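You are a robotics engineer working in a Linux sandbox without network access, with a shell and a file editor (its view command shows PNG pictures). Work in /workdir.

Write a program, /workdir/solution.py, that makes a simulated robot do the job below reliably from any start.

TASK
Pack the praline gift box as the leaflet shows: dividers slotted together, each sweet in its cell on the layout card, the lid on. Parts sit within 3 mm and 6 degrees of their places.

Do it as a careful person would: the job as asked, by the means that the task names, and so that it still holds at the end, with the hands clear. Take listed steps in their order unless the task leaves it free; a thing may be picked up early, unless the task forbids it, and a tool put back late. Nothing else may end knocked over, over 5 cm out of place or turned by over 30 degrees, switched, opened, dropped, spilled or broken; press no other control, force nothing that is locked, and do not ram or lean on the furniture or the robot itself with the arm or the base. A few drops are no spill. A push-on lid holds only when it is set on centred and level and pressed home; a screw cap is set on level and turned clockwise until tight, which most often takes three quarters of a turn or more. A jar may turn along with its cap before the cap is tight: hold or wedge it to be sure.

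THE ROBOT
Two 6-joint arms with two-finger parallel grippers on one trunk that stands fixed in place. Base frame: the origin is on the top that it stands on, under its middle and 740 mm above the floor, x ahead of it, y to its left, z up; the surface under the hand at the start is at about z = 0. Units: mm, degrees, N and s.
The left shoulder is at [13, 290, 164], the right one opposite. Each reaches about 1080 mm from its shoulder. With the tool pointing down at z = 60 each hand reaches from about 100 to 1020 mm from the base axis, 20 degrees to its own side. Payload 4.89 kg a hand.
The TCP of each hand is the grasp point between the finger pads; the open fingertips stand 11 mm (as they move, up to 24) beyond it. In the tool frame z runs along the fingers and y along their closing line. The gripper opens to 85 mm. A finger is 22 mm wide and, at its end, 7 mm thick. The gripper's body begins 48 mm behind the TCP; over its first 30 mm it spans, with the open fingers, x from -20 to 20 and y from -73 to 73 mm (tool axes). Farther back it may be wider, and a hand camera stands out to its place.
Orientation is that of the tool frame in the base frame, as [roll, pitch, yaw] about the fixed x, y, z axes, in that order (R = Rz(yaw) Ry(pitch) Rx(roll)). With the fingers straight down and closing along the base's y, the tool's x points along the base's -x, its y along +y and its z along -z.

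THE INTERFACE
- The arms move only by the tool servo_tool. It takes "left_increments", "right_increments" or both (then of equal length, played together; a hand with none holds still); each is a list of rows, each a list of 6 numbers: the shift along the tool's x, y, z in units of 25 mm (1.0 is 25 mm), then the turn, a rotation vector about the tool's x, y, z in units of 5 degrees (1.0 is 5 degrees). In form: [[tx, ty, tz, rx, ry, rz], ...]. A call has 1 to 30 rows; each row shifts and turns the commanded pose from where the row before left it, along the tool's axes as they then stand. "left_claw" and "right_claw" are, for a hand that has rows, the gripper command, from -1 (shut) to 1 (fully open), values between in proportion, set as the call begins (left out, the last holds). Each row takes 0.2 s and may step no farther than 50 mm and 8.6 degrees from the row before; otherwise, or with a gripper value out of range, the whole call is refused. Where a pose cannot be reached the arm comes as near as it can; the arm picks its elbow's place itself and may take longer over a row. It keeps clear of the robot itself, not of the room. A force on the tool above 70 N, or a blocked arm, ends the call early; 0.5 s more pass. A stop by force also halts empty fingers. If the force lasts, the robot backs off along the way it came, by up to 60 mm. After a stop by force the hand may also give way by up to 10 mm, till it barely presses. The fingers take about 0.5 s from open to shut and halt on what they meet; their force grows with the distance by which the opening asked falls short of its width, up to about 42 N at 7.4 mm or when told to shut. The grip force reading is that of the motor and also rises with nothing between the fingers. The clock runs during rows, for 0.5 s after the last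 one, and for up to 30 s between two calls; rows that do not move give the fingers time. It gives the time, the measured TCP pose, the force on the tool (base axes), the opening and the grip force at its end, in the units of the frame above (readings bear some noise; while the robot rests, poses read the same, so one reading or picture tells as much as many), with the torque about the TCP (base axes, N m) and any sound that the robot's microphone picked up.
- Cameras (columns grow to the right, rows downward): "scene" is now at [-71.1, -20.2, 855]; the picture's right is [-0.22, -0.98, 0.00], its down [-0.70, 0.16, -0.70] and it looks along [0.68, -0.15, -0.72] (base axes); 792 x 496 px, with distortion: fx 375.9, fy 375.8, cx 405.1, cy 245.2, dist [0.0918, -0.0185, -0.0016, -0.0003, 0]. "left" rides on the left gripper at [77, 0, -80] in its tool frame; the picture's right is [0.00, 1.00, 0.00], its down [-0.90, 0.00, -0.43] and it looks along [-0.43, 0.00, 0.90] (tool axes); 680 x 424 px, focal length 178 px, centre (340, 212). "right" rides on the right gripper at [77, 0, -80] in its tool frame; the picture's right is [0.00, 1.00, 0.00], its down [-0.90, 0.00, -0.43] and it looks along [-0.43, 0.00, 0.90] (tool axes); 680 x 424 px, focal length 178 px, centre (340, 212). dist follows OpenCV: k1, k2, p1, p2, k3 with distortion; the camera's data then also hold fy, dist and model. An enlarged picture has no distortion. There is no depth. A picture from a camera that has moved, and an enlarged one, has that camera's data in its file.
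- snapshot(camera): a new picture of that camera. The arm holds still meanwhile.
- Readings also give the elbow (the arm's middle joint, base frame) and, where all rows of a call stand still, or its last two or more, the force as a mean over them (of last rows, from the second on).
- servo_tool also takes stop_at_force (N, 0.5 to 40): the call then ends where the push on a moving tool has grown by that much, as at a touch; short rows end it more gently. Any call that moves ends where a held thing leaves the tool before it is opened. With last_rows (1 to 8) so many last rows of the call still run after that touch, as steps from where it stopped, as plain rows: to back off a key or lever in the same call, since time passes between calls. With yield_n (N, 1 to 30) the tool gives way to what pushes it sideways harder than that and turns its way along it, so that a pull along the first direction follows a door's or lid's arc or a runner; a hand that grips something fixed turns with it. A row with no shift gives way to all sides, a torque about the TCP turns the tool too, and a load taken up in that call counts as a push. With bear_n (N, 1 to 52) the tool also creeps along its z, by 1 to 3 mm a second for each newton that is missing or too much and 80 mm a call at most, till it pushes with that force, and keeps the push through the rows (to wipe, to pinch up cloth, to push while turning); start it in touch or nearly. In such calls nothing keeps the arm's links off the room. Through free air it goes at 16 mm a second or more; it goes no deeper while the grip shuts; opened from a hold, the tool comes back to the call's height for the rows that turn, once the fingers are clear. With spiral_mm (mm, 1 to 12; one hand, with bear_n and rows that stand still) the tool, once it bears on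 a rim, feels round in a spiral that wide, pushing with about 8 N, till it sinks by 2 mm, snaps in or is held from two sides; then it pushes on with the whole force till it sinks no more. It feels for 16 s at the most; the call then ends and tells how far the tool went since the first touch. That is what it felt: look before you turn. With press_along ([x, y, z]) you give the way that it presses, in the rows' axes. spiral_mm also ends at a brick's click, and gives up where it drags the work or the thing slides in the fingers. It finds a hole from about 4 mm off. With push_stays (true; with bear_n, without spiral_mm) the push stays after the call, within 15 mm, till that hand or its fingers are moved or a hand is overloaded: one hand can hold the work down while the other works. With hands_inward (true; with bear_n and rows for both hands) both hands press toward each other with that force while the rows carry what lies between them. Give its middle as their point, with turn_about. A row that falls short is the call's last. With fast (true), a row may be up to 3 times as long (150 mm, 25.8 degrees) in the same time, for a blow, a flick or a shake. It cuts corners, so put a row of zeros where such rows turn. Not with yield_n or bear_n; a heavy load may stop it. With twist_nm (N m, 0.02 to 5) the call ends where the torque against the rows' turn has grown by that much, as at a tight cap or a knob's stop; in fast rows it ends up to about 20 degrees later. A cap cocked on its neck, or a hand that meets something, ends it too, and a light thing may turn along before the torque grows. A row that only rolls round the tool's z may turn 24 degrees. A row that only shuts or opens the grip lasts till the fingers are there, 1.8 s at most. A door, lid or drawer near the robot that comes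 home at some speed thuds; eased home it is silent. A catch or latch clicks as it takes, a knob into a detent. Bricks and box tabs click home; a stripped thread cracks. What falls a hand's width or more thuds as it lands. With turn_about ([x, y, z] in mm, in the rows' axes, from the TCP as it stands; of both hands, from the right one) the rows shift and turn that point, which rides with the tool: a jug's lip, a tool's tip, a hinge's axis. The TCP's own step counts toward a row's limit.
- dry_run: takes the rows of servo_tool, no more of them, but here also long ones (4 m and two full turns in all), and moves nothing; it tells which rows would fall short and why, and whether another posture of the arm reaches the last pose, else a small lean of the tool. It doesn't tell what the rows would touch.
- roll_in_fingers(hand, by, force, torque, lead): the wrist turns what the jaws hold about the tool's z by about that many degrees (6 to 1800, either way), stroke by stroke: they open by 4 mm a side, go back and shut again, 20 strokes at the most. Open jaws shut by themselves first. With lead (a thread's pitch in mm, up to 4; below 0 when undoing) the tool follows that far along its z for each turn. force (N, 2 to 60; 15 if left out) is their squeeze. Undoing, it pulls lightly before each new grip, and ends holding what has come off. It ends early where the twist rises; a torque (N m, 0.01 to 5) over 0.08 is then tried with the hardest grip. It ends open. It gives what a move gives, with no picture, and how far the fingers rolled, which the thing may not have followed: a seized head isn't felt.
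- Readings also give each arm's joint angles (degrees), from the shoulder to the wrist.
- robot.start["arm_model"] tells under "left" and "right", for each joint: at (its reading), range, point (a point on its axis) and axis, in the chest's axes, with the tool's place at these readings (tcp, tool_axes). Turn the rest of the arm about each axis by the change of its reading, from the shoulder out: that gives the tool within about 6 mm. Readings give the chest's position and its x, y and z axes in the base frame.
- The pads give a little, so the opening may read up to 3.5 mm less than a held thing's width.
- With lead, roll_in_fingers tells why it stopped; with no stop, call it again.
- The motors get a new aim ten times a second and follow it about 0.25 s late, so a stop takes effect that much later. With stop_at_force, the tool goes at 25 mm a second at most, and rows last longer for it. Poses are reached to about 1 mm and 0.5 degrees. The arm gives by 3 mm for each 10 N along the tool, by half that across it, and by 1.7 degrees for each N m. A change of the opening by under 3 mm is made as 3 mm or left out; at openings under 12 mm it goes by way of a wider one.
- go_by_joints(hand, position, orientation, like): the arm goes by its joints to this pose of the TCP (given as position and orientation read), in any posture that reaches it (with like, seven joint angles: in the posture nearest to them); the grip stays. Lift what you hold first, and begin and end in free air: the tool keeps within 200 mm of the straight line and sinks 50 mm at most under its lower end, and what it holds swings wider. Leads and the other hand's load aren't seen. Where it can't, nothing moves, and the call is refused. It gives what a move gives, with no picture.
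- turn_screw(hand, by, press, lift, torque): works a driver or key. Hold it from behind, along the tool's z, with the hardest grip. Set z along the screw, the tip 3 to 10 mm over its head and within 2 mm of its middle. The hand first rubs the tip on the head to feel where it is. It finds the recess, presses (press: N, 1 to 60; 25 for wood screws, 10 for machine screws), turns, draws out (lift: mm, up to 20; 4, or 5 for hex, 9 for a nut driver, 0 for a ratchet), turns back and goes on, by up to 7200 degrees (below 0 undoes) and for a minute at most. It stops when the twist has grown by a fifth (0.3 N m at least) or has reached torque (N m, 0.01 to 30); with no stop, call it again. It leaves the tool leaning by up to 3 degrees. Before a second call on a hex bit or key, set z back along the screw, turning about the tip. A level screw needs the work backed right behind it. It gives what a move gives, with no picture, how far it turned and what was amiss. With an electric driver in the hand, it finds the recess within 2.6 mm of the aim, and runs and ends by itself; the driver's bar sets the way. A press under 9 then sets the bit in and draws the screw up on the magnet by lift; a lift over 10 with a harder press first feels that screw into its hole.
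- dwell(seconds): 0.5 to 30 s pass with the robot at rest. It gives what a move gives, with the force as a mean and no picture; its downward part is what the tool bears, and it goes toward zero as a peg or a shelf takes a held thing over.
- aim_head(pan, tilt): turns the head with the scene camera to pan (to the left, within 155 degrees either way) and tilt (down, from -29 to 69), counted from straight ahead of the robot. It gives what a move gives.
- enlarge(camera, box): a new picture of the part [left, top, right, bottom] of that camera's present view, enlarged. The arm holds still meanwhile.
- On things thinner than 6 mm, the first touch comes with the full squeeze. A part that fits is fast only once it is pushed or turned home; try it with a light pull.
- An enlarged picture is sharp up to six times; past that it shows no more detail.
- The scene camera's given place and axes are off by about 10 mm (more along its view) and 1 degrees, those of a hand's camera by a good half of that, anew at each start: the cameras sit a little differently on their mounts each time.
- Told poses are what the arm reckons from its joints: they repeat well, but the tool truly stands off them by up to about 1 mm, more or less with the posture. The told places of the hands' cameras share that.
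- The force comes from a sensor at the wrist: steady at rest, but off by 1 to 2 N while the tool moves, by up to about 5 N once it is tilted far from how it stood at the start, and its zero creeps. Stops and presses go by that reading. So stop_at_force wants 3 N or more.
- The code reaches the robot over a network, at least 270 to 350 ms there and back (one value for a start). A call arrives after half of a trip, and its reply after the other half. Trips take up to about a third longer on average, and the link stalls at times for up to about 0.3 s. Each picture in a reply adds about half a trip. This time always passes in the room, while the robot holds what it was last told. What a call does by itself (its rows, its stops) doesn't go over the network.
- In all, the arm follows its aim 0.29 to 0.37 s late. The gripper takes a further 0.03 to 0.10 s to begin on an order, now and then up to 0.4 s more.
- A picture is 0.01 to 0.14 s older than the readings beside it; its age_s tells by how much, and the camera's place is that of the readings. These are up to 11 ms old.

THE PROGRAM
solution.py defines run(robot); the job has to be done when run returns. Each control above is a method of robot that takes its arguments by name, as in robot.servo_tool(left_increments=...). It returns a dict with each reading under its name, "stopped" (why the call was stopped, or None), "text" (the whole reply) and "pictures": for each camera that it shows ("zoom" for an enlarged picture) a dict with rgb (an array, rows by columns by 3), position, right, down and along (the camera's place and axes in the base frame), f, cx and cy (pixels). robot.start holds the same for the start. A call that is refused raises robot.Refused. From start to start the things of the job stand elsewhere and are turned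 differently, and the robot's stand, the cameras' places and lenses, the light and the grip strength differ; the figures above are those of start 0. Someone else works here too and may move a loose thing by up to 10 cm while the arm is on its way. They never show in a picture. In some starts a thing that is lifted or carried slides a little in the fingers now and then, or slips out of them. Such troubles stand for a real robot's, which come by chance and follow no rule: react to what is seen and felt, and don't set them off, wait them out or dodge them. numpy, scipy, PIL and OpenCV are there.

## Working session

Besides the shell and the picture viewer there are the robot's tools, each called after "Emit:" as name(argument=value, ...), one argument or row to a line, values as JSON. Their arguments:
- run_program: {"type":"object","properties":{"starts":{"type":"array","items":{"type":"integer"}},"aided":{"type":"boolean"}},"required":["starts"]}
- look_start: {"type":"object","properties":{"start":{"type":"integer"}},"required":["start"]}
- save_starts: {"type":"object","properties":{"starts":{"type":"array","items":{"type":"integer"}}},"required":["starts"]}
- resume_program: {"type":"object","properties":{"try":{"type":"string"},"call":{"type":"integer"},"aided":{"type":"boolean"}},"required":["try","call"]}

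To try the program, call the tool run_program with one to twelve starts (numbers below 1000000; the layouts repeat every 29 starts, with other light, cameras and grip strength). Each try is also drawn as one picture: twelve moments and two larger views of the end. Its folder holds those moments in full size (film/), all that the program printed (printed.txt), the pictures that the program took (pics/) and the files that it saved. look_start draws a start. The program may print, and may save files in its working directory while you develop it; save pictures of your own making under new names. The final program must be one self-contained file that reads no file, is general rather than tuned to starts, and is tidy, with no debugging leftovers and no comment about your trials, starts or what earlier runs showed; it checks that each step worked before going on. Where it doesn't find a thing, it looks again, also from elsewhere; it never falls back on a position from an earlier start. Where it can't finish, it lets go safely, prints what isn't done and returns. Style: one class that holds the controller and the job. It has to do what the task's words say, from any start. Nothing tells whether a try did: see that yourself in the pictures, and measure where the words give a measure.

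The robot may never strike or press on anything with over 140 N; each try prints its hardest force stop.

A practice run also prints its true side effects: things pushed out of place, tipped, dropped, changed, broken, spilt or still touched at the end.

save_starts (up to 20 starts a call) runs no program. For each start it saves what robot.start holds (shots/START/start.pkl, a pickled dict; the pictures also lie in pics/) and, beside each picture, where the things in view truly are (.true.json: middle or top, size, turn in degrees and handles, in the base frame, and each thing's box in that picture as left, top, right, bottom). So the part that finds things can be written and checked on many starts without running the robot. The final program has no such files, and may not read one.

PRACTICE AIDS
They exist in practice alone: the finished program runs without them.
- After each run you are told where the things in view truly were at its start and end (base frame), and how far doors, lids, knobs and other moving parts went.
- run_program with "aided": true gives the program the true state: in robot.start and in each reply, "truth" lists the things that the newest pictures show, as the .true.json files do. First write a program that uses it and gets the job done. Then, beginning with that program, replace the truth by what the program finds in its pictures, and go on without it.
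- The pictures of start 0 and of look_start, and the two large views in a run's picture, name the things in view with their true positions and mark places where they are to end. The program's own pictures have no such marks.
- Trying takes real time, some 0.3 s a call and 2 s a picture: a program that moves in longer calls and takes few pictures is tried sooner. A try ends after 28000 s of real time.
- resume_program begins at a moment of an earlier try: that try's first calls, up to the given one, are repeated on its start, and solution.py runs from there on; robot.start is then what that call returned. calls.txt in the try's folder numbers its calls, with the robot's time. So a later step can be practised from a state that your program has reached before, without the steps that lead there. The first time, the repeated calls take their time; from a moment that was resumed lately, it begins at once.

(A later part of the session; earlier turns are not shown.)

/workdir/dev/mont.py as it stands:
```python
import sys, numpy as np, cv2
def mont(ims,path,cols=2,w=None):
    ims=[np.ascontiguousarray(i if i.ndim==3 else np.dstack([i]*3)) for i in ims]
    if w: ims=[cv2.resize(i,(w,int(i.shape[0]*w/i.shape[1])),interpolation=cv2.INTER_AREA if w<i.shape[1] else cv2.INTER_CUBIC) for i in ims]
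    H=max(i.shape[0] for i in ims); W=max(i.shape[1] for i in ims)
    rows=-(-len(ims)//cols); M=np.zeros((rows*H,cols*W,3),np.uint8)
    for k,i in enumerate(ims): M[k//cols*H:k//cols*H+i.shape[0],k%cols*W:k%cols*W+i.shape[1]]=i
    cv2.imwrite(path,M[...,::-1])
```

Emit:
run_program(
  starts=[60,61,64],
  aided=true,
)

```text
start 60: the program ran to its end; ended at 803 s after 394 calls; force stops 0; side effects: none; picture: runs/049_start60/film.png
truly, at the start (base frame, mm): gift box middle [765.0, -201.0, 11.0], turned 91.0 degrees; long divider middle [728.0, -415.0, 15.0], turned 90.0 degrees; short divider middle [816.0, -415.0, 15.0], turned 90.0 degrees; long divider middle [684.0, -415.0, 15.0], turned 90.0 degrees; short divider middle [772.0, -415.0, 15.0], turned 90.0 degrees; dark praline middle [690.0, 24.0, 16.0], turned 88.0 degrees; white praline middle [734.0, -18.0, 15.0], turned 97.0 degrees; raspberry praline middle [761.0, 76.0, 16.0], turned 97.0 degrees; pistachio praline middle [809.0, 103.0, 15.0], turned 90.0 degrees; foiled praline middle [692.0, -29.0, 16.0], turned 90.0 degrees; blueberry praline middle [759.0, 27.0, 15.0], turned 84.0 degrees; marzipan bar middle [809.0, 23.0, 15.0], turned 93.0 degrees; ribboned lid middle [743.0, -599.0, 26.0], turned 81.0 degrees; layout card middle [559.0, -468.0, 89.0], turned 103.0 degrees; praline leaflet middle [490.0, -60.0, 133.0], turned 93.0 degrees
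truly, at the end (base frame, mm): gift box middle [767.0, -201.0, 11.0], turned 91.0 degrees; long divider middle [791.0, -200.0, 16.0], turned 91.0 degrees; short divider middle [816.0, -415.0, 15.0], turned 90.0 degrees; long divider middle [749.0, -201.0, 16.0], turned 91.0 degrees; short divider middle [772.0, -415.0, 15.0], turned 90.0 degrees; dark praline middle [690.0, 24.0, 16.0], turned 88.0 degrees; white praline middle [734.0, -18.0, 15.0], turned 97.0 degrees; raspberry praline middle [761.0, 76.0, 16.0], turned 97.0 degrees; pistachio praline middle [809.0, 103.0, 15.0], turned 90.0 degrees; foiled praline middle [692.0, -29.0, 16.0], turned 90.0 degrees; blueberry praline middle [759.0, 27.0, 15.0], turned 84.0 degrees; marzipan bar middle [793.0, -3.0, 15.0], turned 94.0 degrees; ribboned lid middle [743.0, -599.0, 26.0], turned 81.0 degrees; praline leaflet middle [490.0, -60.0, 133.0], turned 93.0 degrees; layout card middle [559.0, -468.0, 89.0], turned 103.0 degrees
Trying again: left the tool.
Trying again: the fingers missed the long divider.
FAILED the long divider would not go into its place
Gave up: the long divider would not go into its place. Not packed: long divider, short divider, short divider, dark praline, white praline, raspberry praline, pistachio praline, foiled praline, blueberry praline, marzipan bar, lid.
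calls 394 pics 171 cpu 150 wall 831

start 61: the program ran to its end; ended at 920 s after 363 calls; force stops 0; side effects: none; picture: runs/049_start61/film.png
truly, at the start (base frame, mm): gift box middle [363.0, 52.0, 11.0], turned -88.0 degrees; long divider middle [372.0, 265.0, 15.0], turned -90.0 degrees; short divider middle [284.0, 265.0, 15.0], turned -90.0 degrees; long divider middle [416.0, 265.0, 15.0], turned -90.0 degrees; short divider middle [328.0, 265.0, 15.0], turned -90.0 degrees; dark praline middle [415.0, -176.0, 16.0], turned -90.0 degrees; white praline middle [363.0, -139.0, 15.0], turned -88.0 degrees; raspberry praline middle [413.0, -230.0, 16.0], turned -99.0 degrees; pistachio praline middle [360.0, -242.0, 15.0], turned -65.0 degrees; foiled praline middle [410.0, -110.0, 16.0], turned -89.0 degrees; blueberry praline middle [365.0, -186.0, 15.0], turned -100.0 degrees; marzipan bar middle [300.0, -167.0, 15.0], turned -93.0 degrees; ribboned lid middle [299.0, 455.0, 26.0], turned -115.0 degrees; praline leaflet middle [605.0, -25.0, 133.0], turned -95.0 degrees; layout card middle [520.0, 438.0, 89.0], turned -98.0 degrees; stamp leaflet middle [952.0, 600.0, 133.0], turned 90.0 degrees
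truly, at the end (base frame, mm): gift box middle [364.0, 53.0, 11.0], turned -88.0 degrees; long divider middle [372.0, 265.0, 15.0], turned -90.0 degrees; short divider middle [284.0, 265.0, 15.0], turned -90.0 degrees; long divider middle [487.0, 76.0, 1.0], turned 77.0 degrees; short divider middle [328.0, 265.0, 15.0], turned -90.0 degrees; dark praline middle [415.0, -176.0, 16.0], turned -90.0 degrees; white praline middle [363.0, -139.0, 15.0], turned -88.0 degrees; raspberry praline middle [413.0, -230.0, 16.0], turned -99.0 degrees; pistachio praline middle [360.0, -242.0, 15.0], turned -65.0 degrees; foiled praline middle [410.0, -110.0, 16.0], turned -89.0 degrees; blueberry praline middle [365.0, -186.0, 15.0], turned -100.0 degrees; marzipan bar middle [300.0, -167.0, 15.0], turned -93.0 degrees; ribboned lid middle [299.0, 455.0, 26.0], turned -115.0 degrees; praline leaflet middle [605.0, -25.0, 133.0], turned -95.0 degrees; layout card middle [520.0, 438.0, 89.0], turned -98.0 degrees
Trying again: left the tool.
Trying again: the fingers missed the long divider.
Trying again: the arm fell short.
Trying again: the arm fell short.
Trying again: the arm fell short.
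Trying again: the arm fell short.
Trying again: the arm fell short.
Trying again: the arm fell short.
FAILED the long divider would not go into its place
Gave up: the long divider would not go into its place. Not packed: long divider, long divider, short divider, short divider, dark praline, white praline, raspberry praline, pistachio praline, foiled praline, blueberry praline, marzipan bar, lid.
calls 363 pics 138 cpu 127 wall 827

start 64: the program ran to its end; ended at 1319 s after 646 calls; force stops 0; side effects: pb dark broken; picture: runs/049_start64/film.png
truly, at the start (base frame, mm): gift box middle [732.0, 390.0, 11.0], turned 135.0 degrees; long divider middle [879.0, 221.0, 15.0], turned 135.0 degrees; short divider middle [941.0, 283.0, 15.0], turned 135.0 degrees; long divider middle [848.0, 190.0, 15.0], turned 135.0 degrees; short divider middle [910.0, 252.0, 15.0], turned 135.0 degrees; dark praline middle [534.0, 505.0, 16.0], turned 135.0 degrees; white praline middle [605.0, 509.0, 15.0], turned 134.0 degrees; raspberry praline middle [492.0, 547.0, 16.0], turned 141.0 degrees; pistachio praline middle [535.0, 569.0, 15.0], turned 138.0 degrees; foiled praline middle [575.0, 463.0, 16.0], turned 138.0 degrees; blueberry praline middle [580.0, 551.0, 15.0], turned 135.0 degrees; marzipan bar middle [614.0, 578.0, 15.0], turned 132.0 degrees; ribboned lid middle [1010.0, 85.0, 26.0], turned 162.0 degrees; praline leaflet middle [476.0, 327.0, 133.0], turned 129.0 degrees; layout card middle [782.0, 27.0, 89.0], turned 140.0 degrees
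truly, at the end (base frame, mm): gift box middle [733.0, 387.0, 11.0], turned 135.0 degrees; long divider middle [750.0, 404.0, 16.0], turned 135.0 degrees; short divider middle [708.0, 393.0, 16.0], turned -136.0 degrees; long divider middle [720.0, 375.0, 16.0], turned 135.0 degrees; short divider middle [738.0, 363.0, 16.0], turned -136.0 degrees; dark praline middle [735.0, 331.0, 18.0], turned 86.0 degrees; white praline middle [699.0, 361.0, 18.0], turned 136.0 degrees; raspberry praline middle [675.0, 390.0, 19.0], turned 132.0 degrees; pistachio praline middle [765.0, 360.0, 18.0], turned 138.0 degrees; foiled praline middle [735.0, 389.0, 19.0], turned 139.0 degrees; blueberry praline middle [705.0, 420.0, 18.0], turned 137.0 degrees; marzipan bar middle [763.0, 419.0, 18.0], turned 134.0 degrees; ribboned lid middle [733.0, 387.0, 32.0], turned 135.0 degrees; praline leaflet middle [476.0, 327.0, 133.0], turned 129.0 degrees; layout card middle [782.0, 27.0, 89.0], turned 140.0 degrees; stamp body middle [530.0, -601.0, 37.0], turned -45.0 degrees
Trying again: left the tool.
Trying again: the fingers missed the dark praline.
Trying again: the fingers missed the dark praline.
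Trying again: the fingers missed the dark praline.
Trying again: left the tool.
Trying again: left the tool.
The box is packed and its lid is on.
calls 646 pics 228 cpu 148 wall 1283
```

```bash
cd /workdir && python3 dev/sum.py 049 | cut -c1-1500
```

```text
049_start60   longD: DROP@124#70 found [-16. 1. 13.] slant 91 (true 91 off 0.4)@142#78 NOT#78[-17.5 14.8 9.1 1.2] edges@142#78 drag [9. 16.]@144#79 found [-14. -1. 13.] slant 90 (true 91 off 0.6)@165#87 NOT#87[-14.9 13. 8.8 1.1] edges@165#87 drag [7. 13.]@167#88 jam@169(11>5.7) found [-13. -2. 13.] slant 90 (true 91 off 0.3)@187#96 NOT#96[-14.5 12.6 8.7 0.8] edges@187#96 drag [7. 13.]@189#97 jam@191(11>5.7) found [-13. -2. 13.] slant 91 (true 91 off 0.6)@210#105 NOT#105[-14.1 11.9 8.6 1.] edges@210#105 drag [7. 13.]@212#106 jam@214(11>5.6) found [-13. -2. 13.] slant 90 (true 91 off 0.5)@232#114 NOT#114[-13.9 11.6 8.8 0.7] edges@232#114 drag [7. 13.]@234#115 found [-12. -3. 13.] slant 90 (true 91 off 0.6)@255#123 NOT#123[-13.4 11. 8.7 0.9] edges@255#123 drag [6. 10.]@257#124 found [-12. -4. 13.] slant 90 (true 91 off 0.4)@277#132 NOT#132[-13.1 10.6 8.7 0.5] edges@277#132 drag [7. 13.]@279#133 found [-11. -4. 13.] slant 90 (true 91 off 0.9)@300#141 NOT#141[-12.6 9.9 8.6 0.7] edges@300#141 drag [6. 10.]@302#142 jam@304(11>5.6) found [-11. -4. 13.] slant 90 (true 91 off 0.3)@322#150 NOT#150[-12.4 9.7 8.8 0.4] edges@322#150 0.4N LETGO@329#151(the fingers missed the longD) found [-12. -10. 13.] slant 91 (true 91 off 0.7)@348#159 NOT#159[-12.9 4.2 8.8 0.2] edges@348#159 2.2N rest [106. -16. 16.] slant 0 lean 0@359#160 jam@362(16.1>10.1) found [106. -17. 10.] slant 0 (true 0 off 0.6)@380#168 FAILED the longD would not go into its place@394#171
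049_start61   longD: DROP@81#49 found [-92. 41. 17.] slant 91 (true 91 off 0.5)@99#57 edges@99#57 0.6N LETGO@105#58(the fingers missed the longD) found [-92. 41. 16.] slant 91 (true 91 off 0.4)@124#66 edges@124#66 2.4N LETGO@132#67(the arm fell short) rest@132#67 jam@133(278.6>4.4) found [-58. 86. 12.] slant 102 (true 102 off 1.1)@155#75 edges@155#75 24.3N LETGO@163#76(the arm fell short) rest@163#76 jam@164(244.2>5.8) found [-33. 11. 14.] slant 93 (true 93 off 1.1)@184#83 edges@184#83 1.8N LETGO@192#84(the arm fell short) rest@192#84 jam@193(229.0>5.3) found [-6. 58. 19.] slant 101 (true 101 off 0.9)@212#92 edges@212#92 2.9N LETGO@221#93(the arm fell short) rest@221#93 jam@222(225.7>5.8) found [-76. 12. 15.] slant 86 (true 85 off 0.8)@239#99 edges@239#99 1.7N LETGO@247#100(the arm fell short) rest@247#100 jam@248(280.9>4.4) found [-53. 39. 17.] slant 103 (true 102 off 0.6)@268#108 edges@268#108 1.9N LETGO@278#109(the arm fell short) rest@278#109 jam@279(222.6>5.7) found [-12. 134. -1.] slant 89 (true 90 off 0.7)@300#116 edges@300#116 drag [-8. 4.]@302#117 found [-16. 129. -1.] slant 89 (true 90 off 1.1)@319#123 edges@319#123 drag [-3. 1.]@321#124 found [-16. 127. -1.] slant 89 (true 90 off 0.8)@338#130 edges@338#130 drag [-3. 1.]@340#131 found [-18. 125. -1.] slant 89 (true 90 off 0.5)@357#137 edges@357#137 drag [-2. 3.]@359#138 FAILED the longD would not go into its place@363#138
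049_start64   short: jam@164(26.3>16.4) jam@165(9.9>0.2) jam@169(25.9>16.8) ok[0.4 -0.3 0.1 0.1] 
  dark: 7.9N DROP@189#74 found [-45. 38. 17.] slant 88 (true 90 off 1.7)@240#98 NOT#98[-2.2 9.9 12.9 11.4] rescue lean -5 open 37 w 23.4 bite 0.23 worth -107@240#98 STOP@246#99(left) 0.5N LETGO@246#99(the fingers missed the dark) found [-44. 40. 17.] slant 92 (true 90 off 2.1)@264#107 NOT#107[-2.7 11.9 13.9 25.5] rescue lean 0 open 37 w 23.7 bite 0.25 worth -85@264#107 STOP@272#108(left) 0.9N LETGO@272#108(the fingers missed the dark) found [-47. 34. 18.] slant 148 (true 146 off 2.2)@290#116 NOT#116[2.1 0.5 24.3 0.1] rescue lean -30 open 42 w 26.5 bite 0.27 worth -88@290#116 0.8N LETGO@298#117(the fingers missed the dark) found [-49. 35. 18.] slant 145 (true 139 off 1.2)@339#136 NOT#136[-0.1 1.6 23.8 48.1] rescue lean -5 open 33 w 27.0 bite 0.37 worth -111@339#136 10.4N rest [-210. 53. 29.] slant 90 lean 60@347#137 jam@350(24.6>11.1) found [-210. 53. 24.] slant 88 (true 90 off 1.8)@371#145 rescue lean -25 open 39 w 27.0 bite 0.43 worth 13@371#145 4.3N rest [-239. 52. 29.] slant 3 lean 60@379#146 jam@381(27.1>14.5) found [-239. 52. 22.] slant 0 (true 2 off 2.1)@401#154 5.8N ok[-1.2 -1.5 -0.8 -0.] 
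  raspb: 8.0N DROP@462#169 found [84. 51. 13.] slant 0 (true 0 off 1.4)@480#177 8.6N ok[0.1 -0.6 0.5 0.] 
  marzi: 12.4N ok[0.4 -0.3 0.7 -0.4] ok[0. -0.7 -0.6 0.] ok[-0.4 0.8 -0.5 0.1] NOT#209[0.1 1.6 -0.2 -0.5] 
  short: ok[0.5 0. 0.1 -0.5] NOT#211[0.4 -1.6 -0. -0.5] 
  lid: DROP@609#216 ok[-0.3 0.1 0.3 -0.2]
```

```bash
cd /workdir && grep -E "SHORT" runs/049_start61/trace.txt | cut -c1-420 | head -3; echo; awk '/===== dark/,/===== white/' runs/049_start64/trace.txt | grep -E "gap|lower|STOP|anyhow|DROP" | cut -c1-130 | head -50; echo; awk '/===== marz/,0' runs/049_start64/trace.txt | grep -E "white" | cut -c1-130; cat dev/showlog.py | head -30
```

```text
[132 #67] SHORT [-0. 26.  7.  9.  0. -2.] [23.1, 23.3, 0.0, 153.4, 272.5, 94.4, -88.1] clock: 246.1 left_position: [401.9, 148.9, 287.0] left_orientation: [84.2, 2.4, 71.1] left_force: [-0.3, 0.5, -2.7] left_torque: [-0.22, -0.46, 0.17] left_finger_gap: 19.9 left_grip_force: 2.0 left_joint angles: [23.1, 23.3, 0.0, 153.4, 272.5, 94.4, -88.1] left_elbow: [212.0, 347.9, 554.0] left hand
[133 #67] SHORT [-12. 273.  28.   0.   1.  -0.] [24.0, 24.3, 0.0, 152.9, 272.8, 95.9, -87.8] clock: 248.9 left_position: [402.4, 147.7, 282.6] left_orientation: [84.5, 2.8, 71.6] left_force: [-0.1, 0.4, -2.2] left_torque: [-0.2, -0.39, 0.17] left_finger_gap: 19.9 left_grip_force: 2.3 left_joint angles: [24.0, 24.3, 0.0, 152.9, 272.8, 95.9, -87.8] left_elbow: [217.0, 343.1, 551.0] left hand 
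[163 #76] SHORT [-1. -9. -3.  9. -0.  1.] [26.1, 34.0, 0.0, 142.6, 272.7, 97.9, -91.9] clock: 345.5 left_position: [454.2, 114.2, 250.5] left_orientation: [83.9, -1.0, 71.9] left_force: [-0.2, 0.3, -3.3] left_torque: [-0.25, -0.54, 0.17] left_finger_gap: 19.9 left_grip_force: 24.4 left_joint angles: [26.1, 34.0, 0.0, 142.6, 272.7, 97.9, -91.9] left_elbow: [270.0, 309.1, 517.0] left ha

[184 #74] lower 20.8 -> 20.9 [-0.2, -0.5, -0.1]
[185 #74] gap 22.8 -> 25.2 7.9
[189 #74] NOTE DROP
[199 #78] anyhow 4 120 0.54 [737. 331.  21.]
[207 #82] anyhow 4 12 0.42 [734. 331.  23.]
[216 #86] anyhow 4 120 0.12 [733. 330.  20.]
[224 #90] anyhow 4 12 0.33 [736. 333.  19.]
[232 #94] anyhow 4 120 0.17 [733. 333.  23.]
[240 #98] anyhow 4 12 0.43 [736. 332.  19.]
[245 #99] lower 13.4 -> 13.6 [-0.3, 0.0, 0.2]
[246 #99] STOP stopped in row 3 (left hand): the held thing left the tool; the commanded pose is now the measured one
[246 #99] gap 19.2 -> 19.7 0.5
[256 #103] anyhow 4 120 0.46 [736. 331.  22.]
[264 #107] anyhow 4 12 0.46 [736. 330.  21.]
[271 #108] lower 16.6 -> 17.4 [0.1, -0.2, 0.6]
[272 #108] STOP stopped in row 3 (left hand): the held thing left the tool; the commanded pose is now the measured one
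[272 #108] gap 19.5 -> 19.7 0.9
[282 #112] anyhow 4 120 0.59 [741. 331.  23.]
[290 #116] anyhow 4 12 0.41 [740. 331.  20.]
[297 #117] lower 22.1 -> 21.9 [-0.1, 0.5, 0.4]
[298 #117] gap 22.3 -> 22.3 0.8
[308 #121] anyhow 4 120 0.52 [741. 333.  22.]
[316 #125] anyhow 4 12 0.55 [740. 332.  19.]
[325 #129] anyhow 4 120 0.07 [737. 331.  25.]
[331 #132] anyhow 3 120 0.34 [740. 332.  23.]
[339 #136] anyhow 4 12 0.43 [741. 332.  19.]
[345 #137] lower 24.1 -> 24.4 [0.3, 0.1, 0.7]
[346 #137] gap 22.8 -> 25.7 10.4
[350 #137] lower 24.6 -> 11.1 [-0.6, 1.2, 0.7]
[362 #141] anyhow 4 120 0.32 [840. 202.  27.]
[371 #145] anyhow 4 12 0.39 [840. 202.  27.]
[377 #146] lower 27.2 -> 26.8 [-1.1, -1.0, 2.5]
[378 #146] gap 22.8 -> 24.0 4.3
[381 #146] lower 27.1 -> 14.5 [-1.2, -0.1, 2.3]
[393 #150] anyhow 4 120 0.41 [863. 183.  25.]
[401 #154] anyhow 4 12 0.35 [863. 182.  26.]
[410 #155] lower 20.6 -> 20.2 [0.1, -0.2, 0.4]
[411 #155] gap 22.8 -> 24.7 5.8
[418 #157] lower 18.7 -> 19.0 [0.3, -0.1, 0.7]

[592 #213] measure white praline 2 True 0.84 moved [-0.4  0.  -1.  -0.3] err [-0.6  0.8  0.7 -0.2] slant 0.0
[592 #213] IN PLACE white praline True [ 0.1 -0.2 -0.1 -0. ]
import sys,pickle,glob
sys.path.insert(0,'/workdir/dev')
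from mont import *
def rgb(l):
    p=l['pic']
    if p['rgb'] is None: p['rgb']=np.ascontiguousarray(cv2.imdecode(p['png'],1)[...,::-1])
    return p['rgb']
if __name__=='__main__':
    run=sys.argv[1]; sel=sys.argv[2].split(',')
    S=[]
    for f in sorted(glob.glob(f'/workdir/runs/{run}*/log.pkl')):
        L=pickle.load(open(f,'rb'))
        for i,l in enumerate(L):
            if any(s=='all' or s==l['tag'] or s==str(i+1) or ('-' in s and int(s.split('-')[0])<=i+1<=int(s.split('-')[1])) or s==l['tag']+':'+l.get('cur','')[:4] for s in sel): S.append((f.split('/')[-2][9:],i+1,l))
    cols=int(sys.argv[3]) if len(sys.argv)>3 else 3; W=min(680,1680//cols); H=W*424//680; ims=[]
    for n,i,l in S[:40]:
        im=rgb(l); k=min(W/im.shape[1],H/im.shape[0]); im=cv2.resize(im,None,fx=k,fy=k,interpolation=cv2.INTER_AREA)
        cv2.putText(im,f"{n}#{i} {l['tag']}",(3,14),0,.5,(255,0,0),1); ims.append(im)
    mont(ims,'/workdir/dev/a.png',cols); print([rgb(l).shape[:2] for _,_,l in S[:40]])
```

```bash
cd /workdir && python3 dev/showlog.py 049_start60 77,78,86,87 2
```

```text
[(424, 680), (424, 680), (424, 680), (424, 680)]
```

View /workdir/dev/a.png

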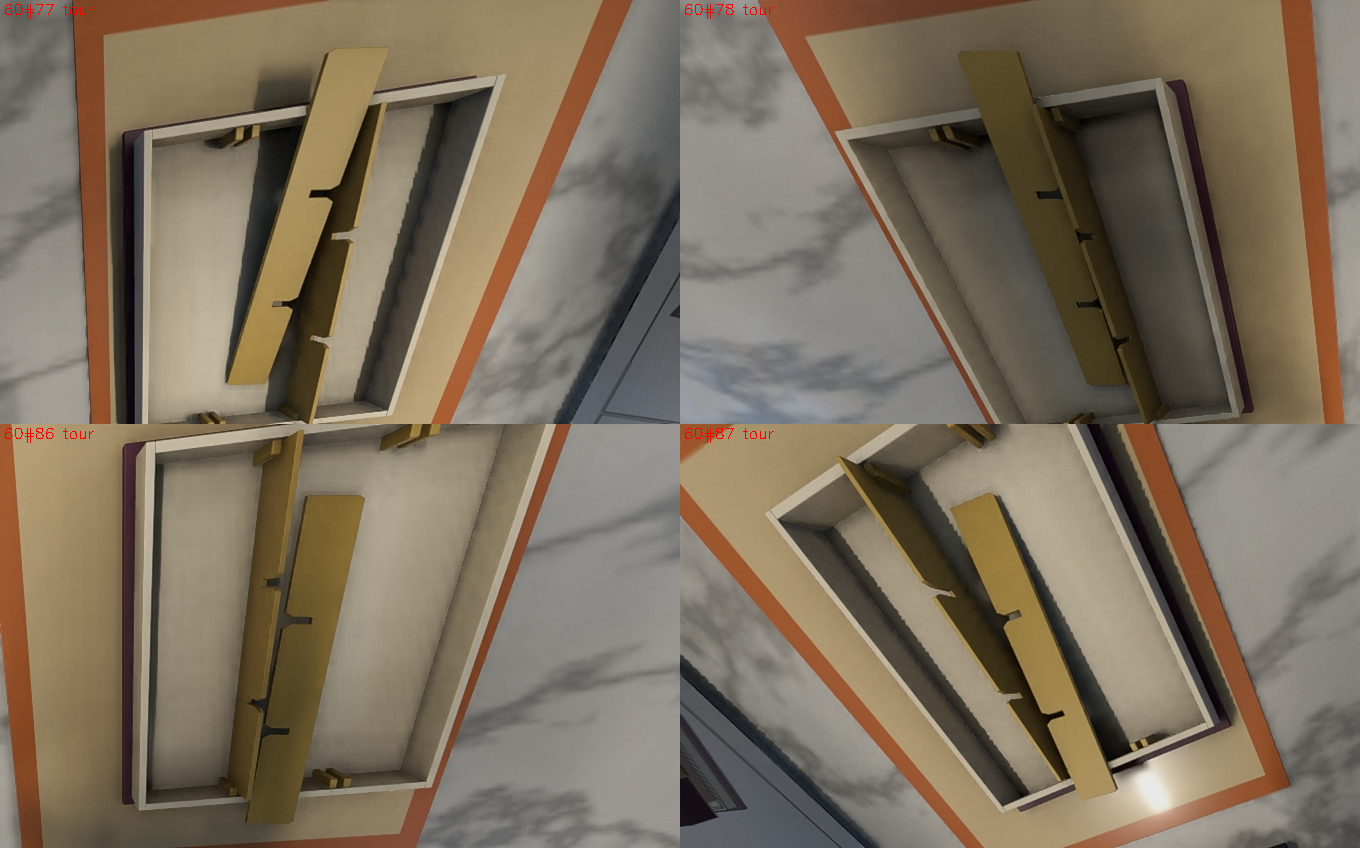

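```bash
cd /workdir && sed -n '142,148p;167,171p' runs/049_start60/calls.txt | cut -c1-260; python3 - <<'E'
import re
t=[l for l in open('/workdir/runs/049_start61/trace.txt') if 'SHORT' in l]
for l in t[::2]: print(l[:100])
E
```

```text
142 274.5 s enlarge
143 281.7 s servo_tool
144 282.1 s enlarge
145 283.5 s servo_tool
146 286.0 s servo_tool
147 288.5 s servo_tool
148 290.0 s servo_tool
167 329.3 s enlarge
168 330.7 s servo_tool
169 333.4 s servo_tool
170 335.6 s servo_tool
171 337.2 s servo_tool
[132 #67] SHORT [-0. 26.  7.  9.  0. -2.] [23.1, 23.3, 0.0, 153.4, 272.5, 94.4, -88.1] clock: 246.1 
[163 #76] SHORT [-1. -9. -3.  9. -0.  1.] [26.1, 34.0, 0.0, 142.6, 272.7, 97.9, -91.9] clock: 345.5 
[192 #84] SHORT [  0. -22.  -6.  14.   1.  -0.] [34.9, 32.1, 0.0, 149.5, 272.7, 98.6, -89.6] clock: 
[221 #93] SHORT [ 1. 13. -2. -8.  0. 16.] [35.4, 35.7, 0.0, 140.0, 272.9, 100.8, 72.6] clock: 508.6 
[247 #100] SHORT [ 0. 27.  7. 10. -1. -2.] [24.3, 21.5, 0.0, 156.4, 272.9, 91.1, -88.4] clock: 584.6
[278 #109] SHORT [ -1.  22.  -7. -14.  -0.   7.] [31.7, 32.5, 0.0, 148.8, 272.7, 99.7, 83.1] clock: 
```

```bash
cd /workdir
python3 dev/showlog.py 049_start64 97,98,99,106,107,115,116,145 4
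```

```text
[(424, 680), (424, 680), (424, 680), (424, 680), (424, 680), (424, 680), (424, 680), (424, 680)]
```

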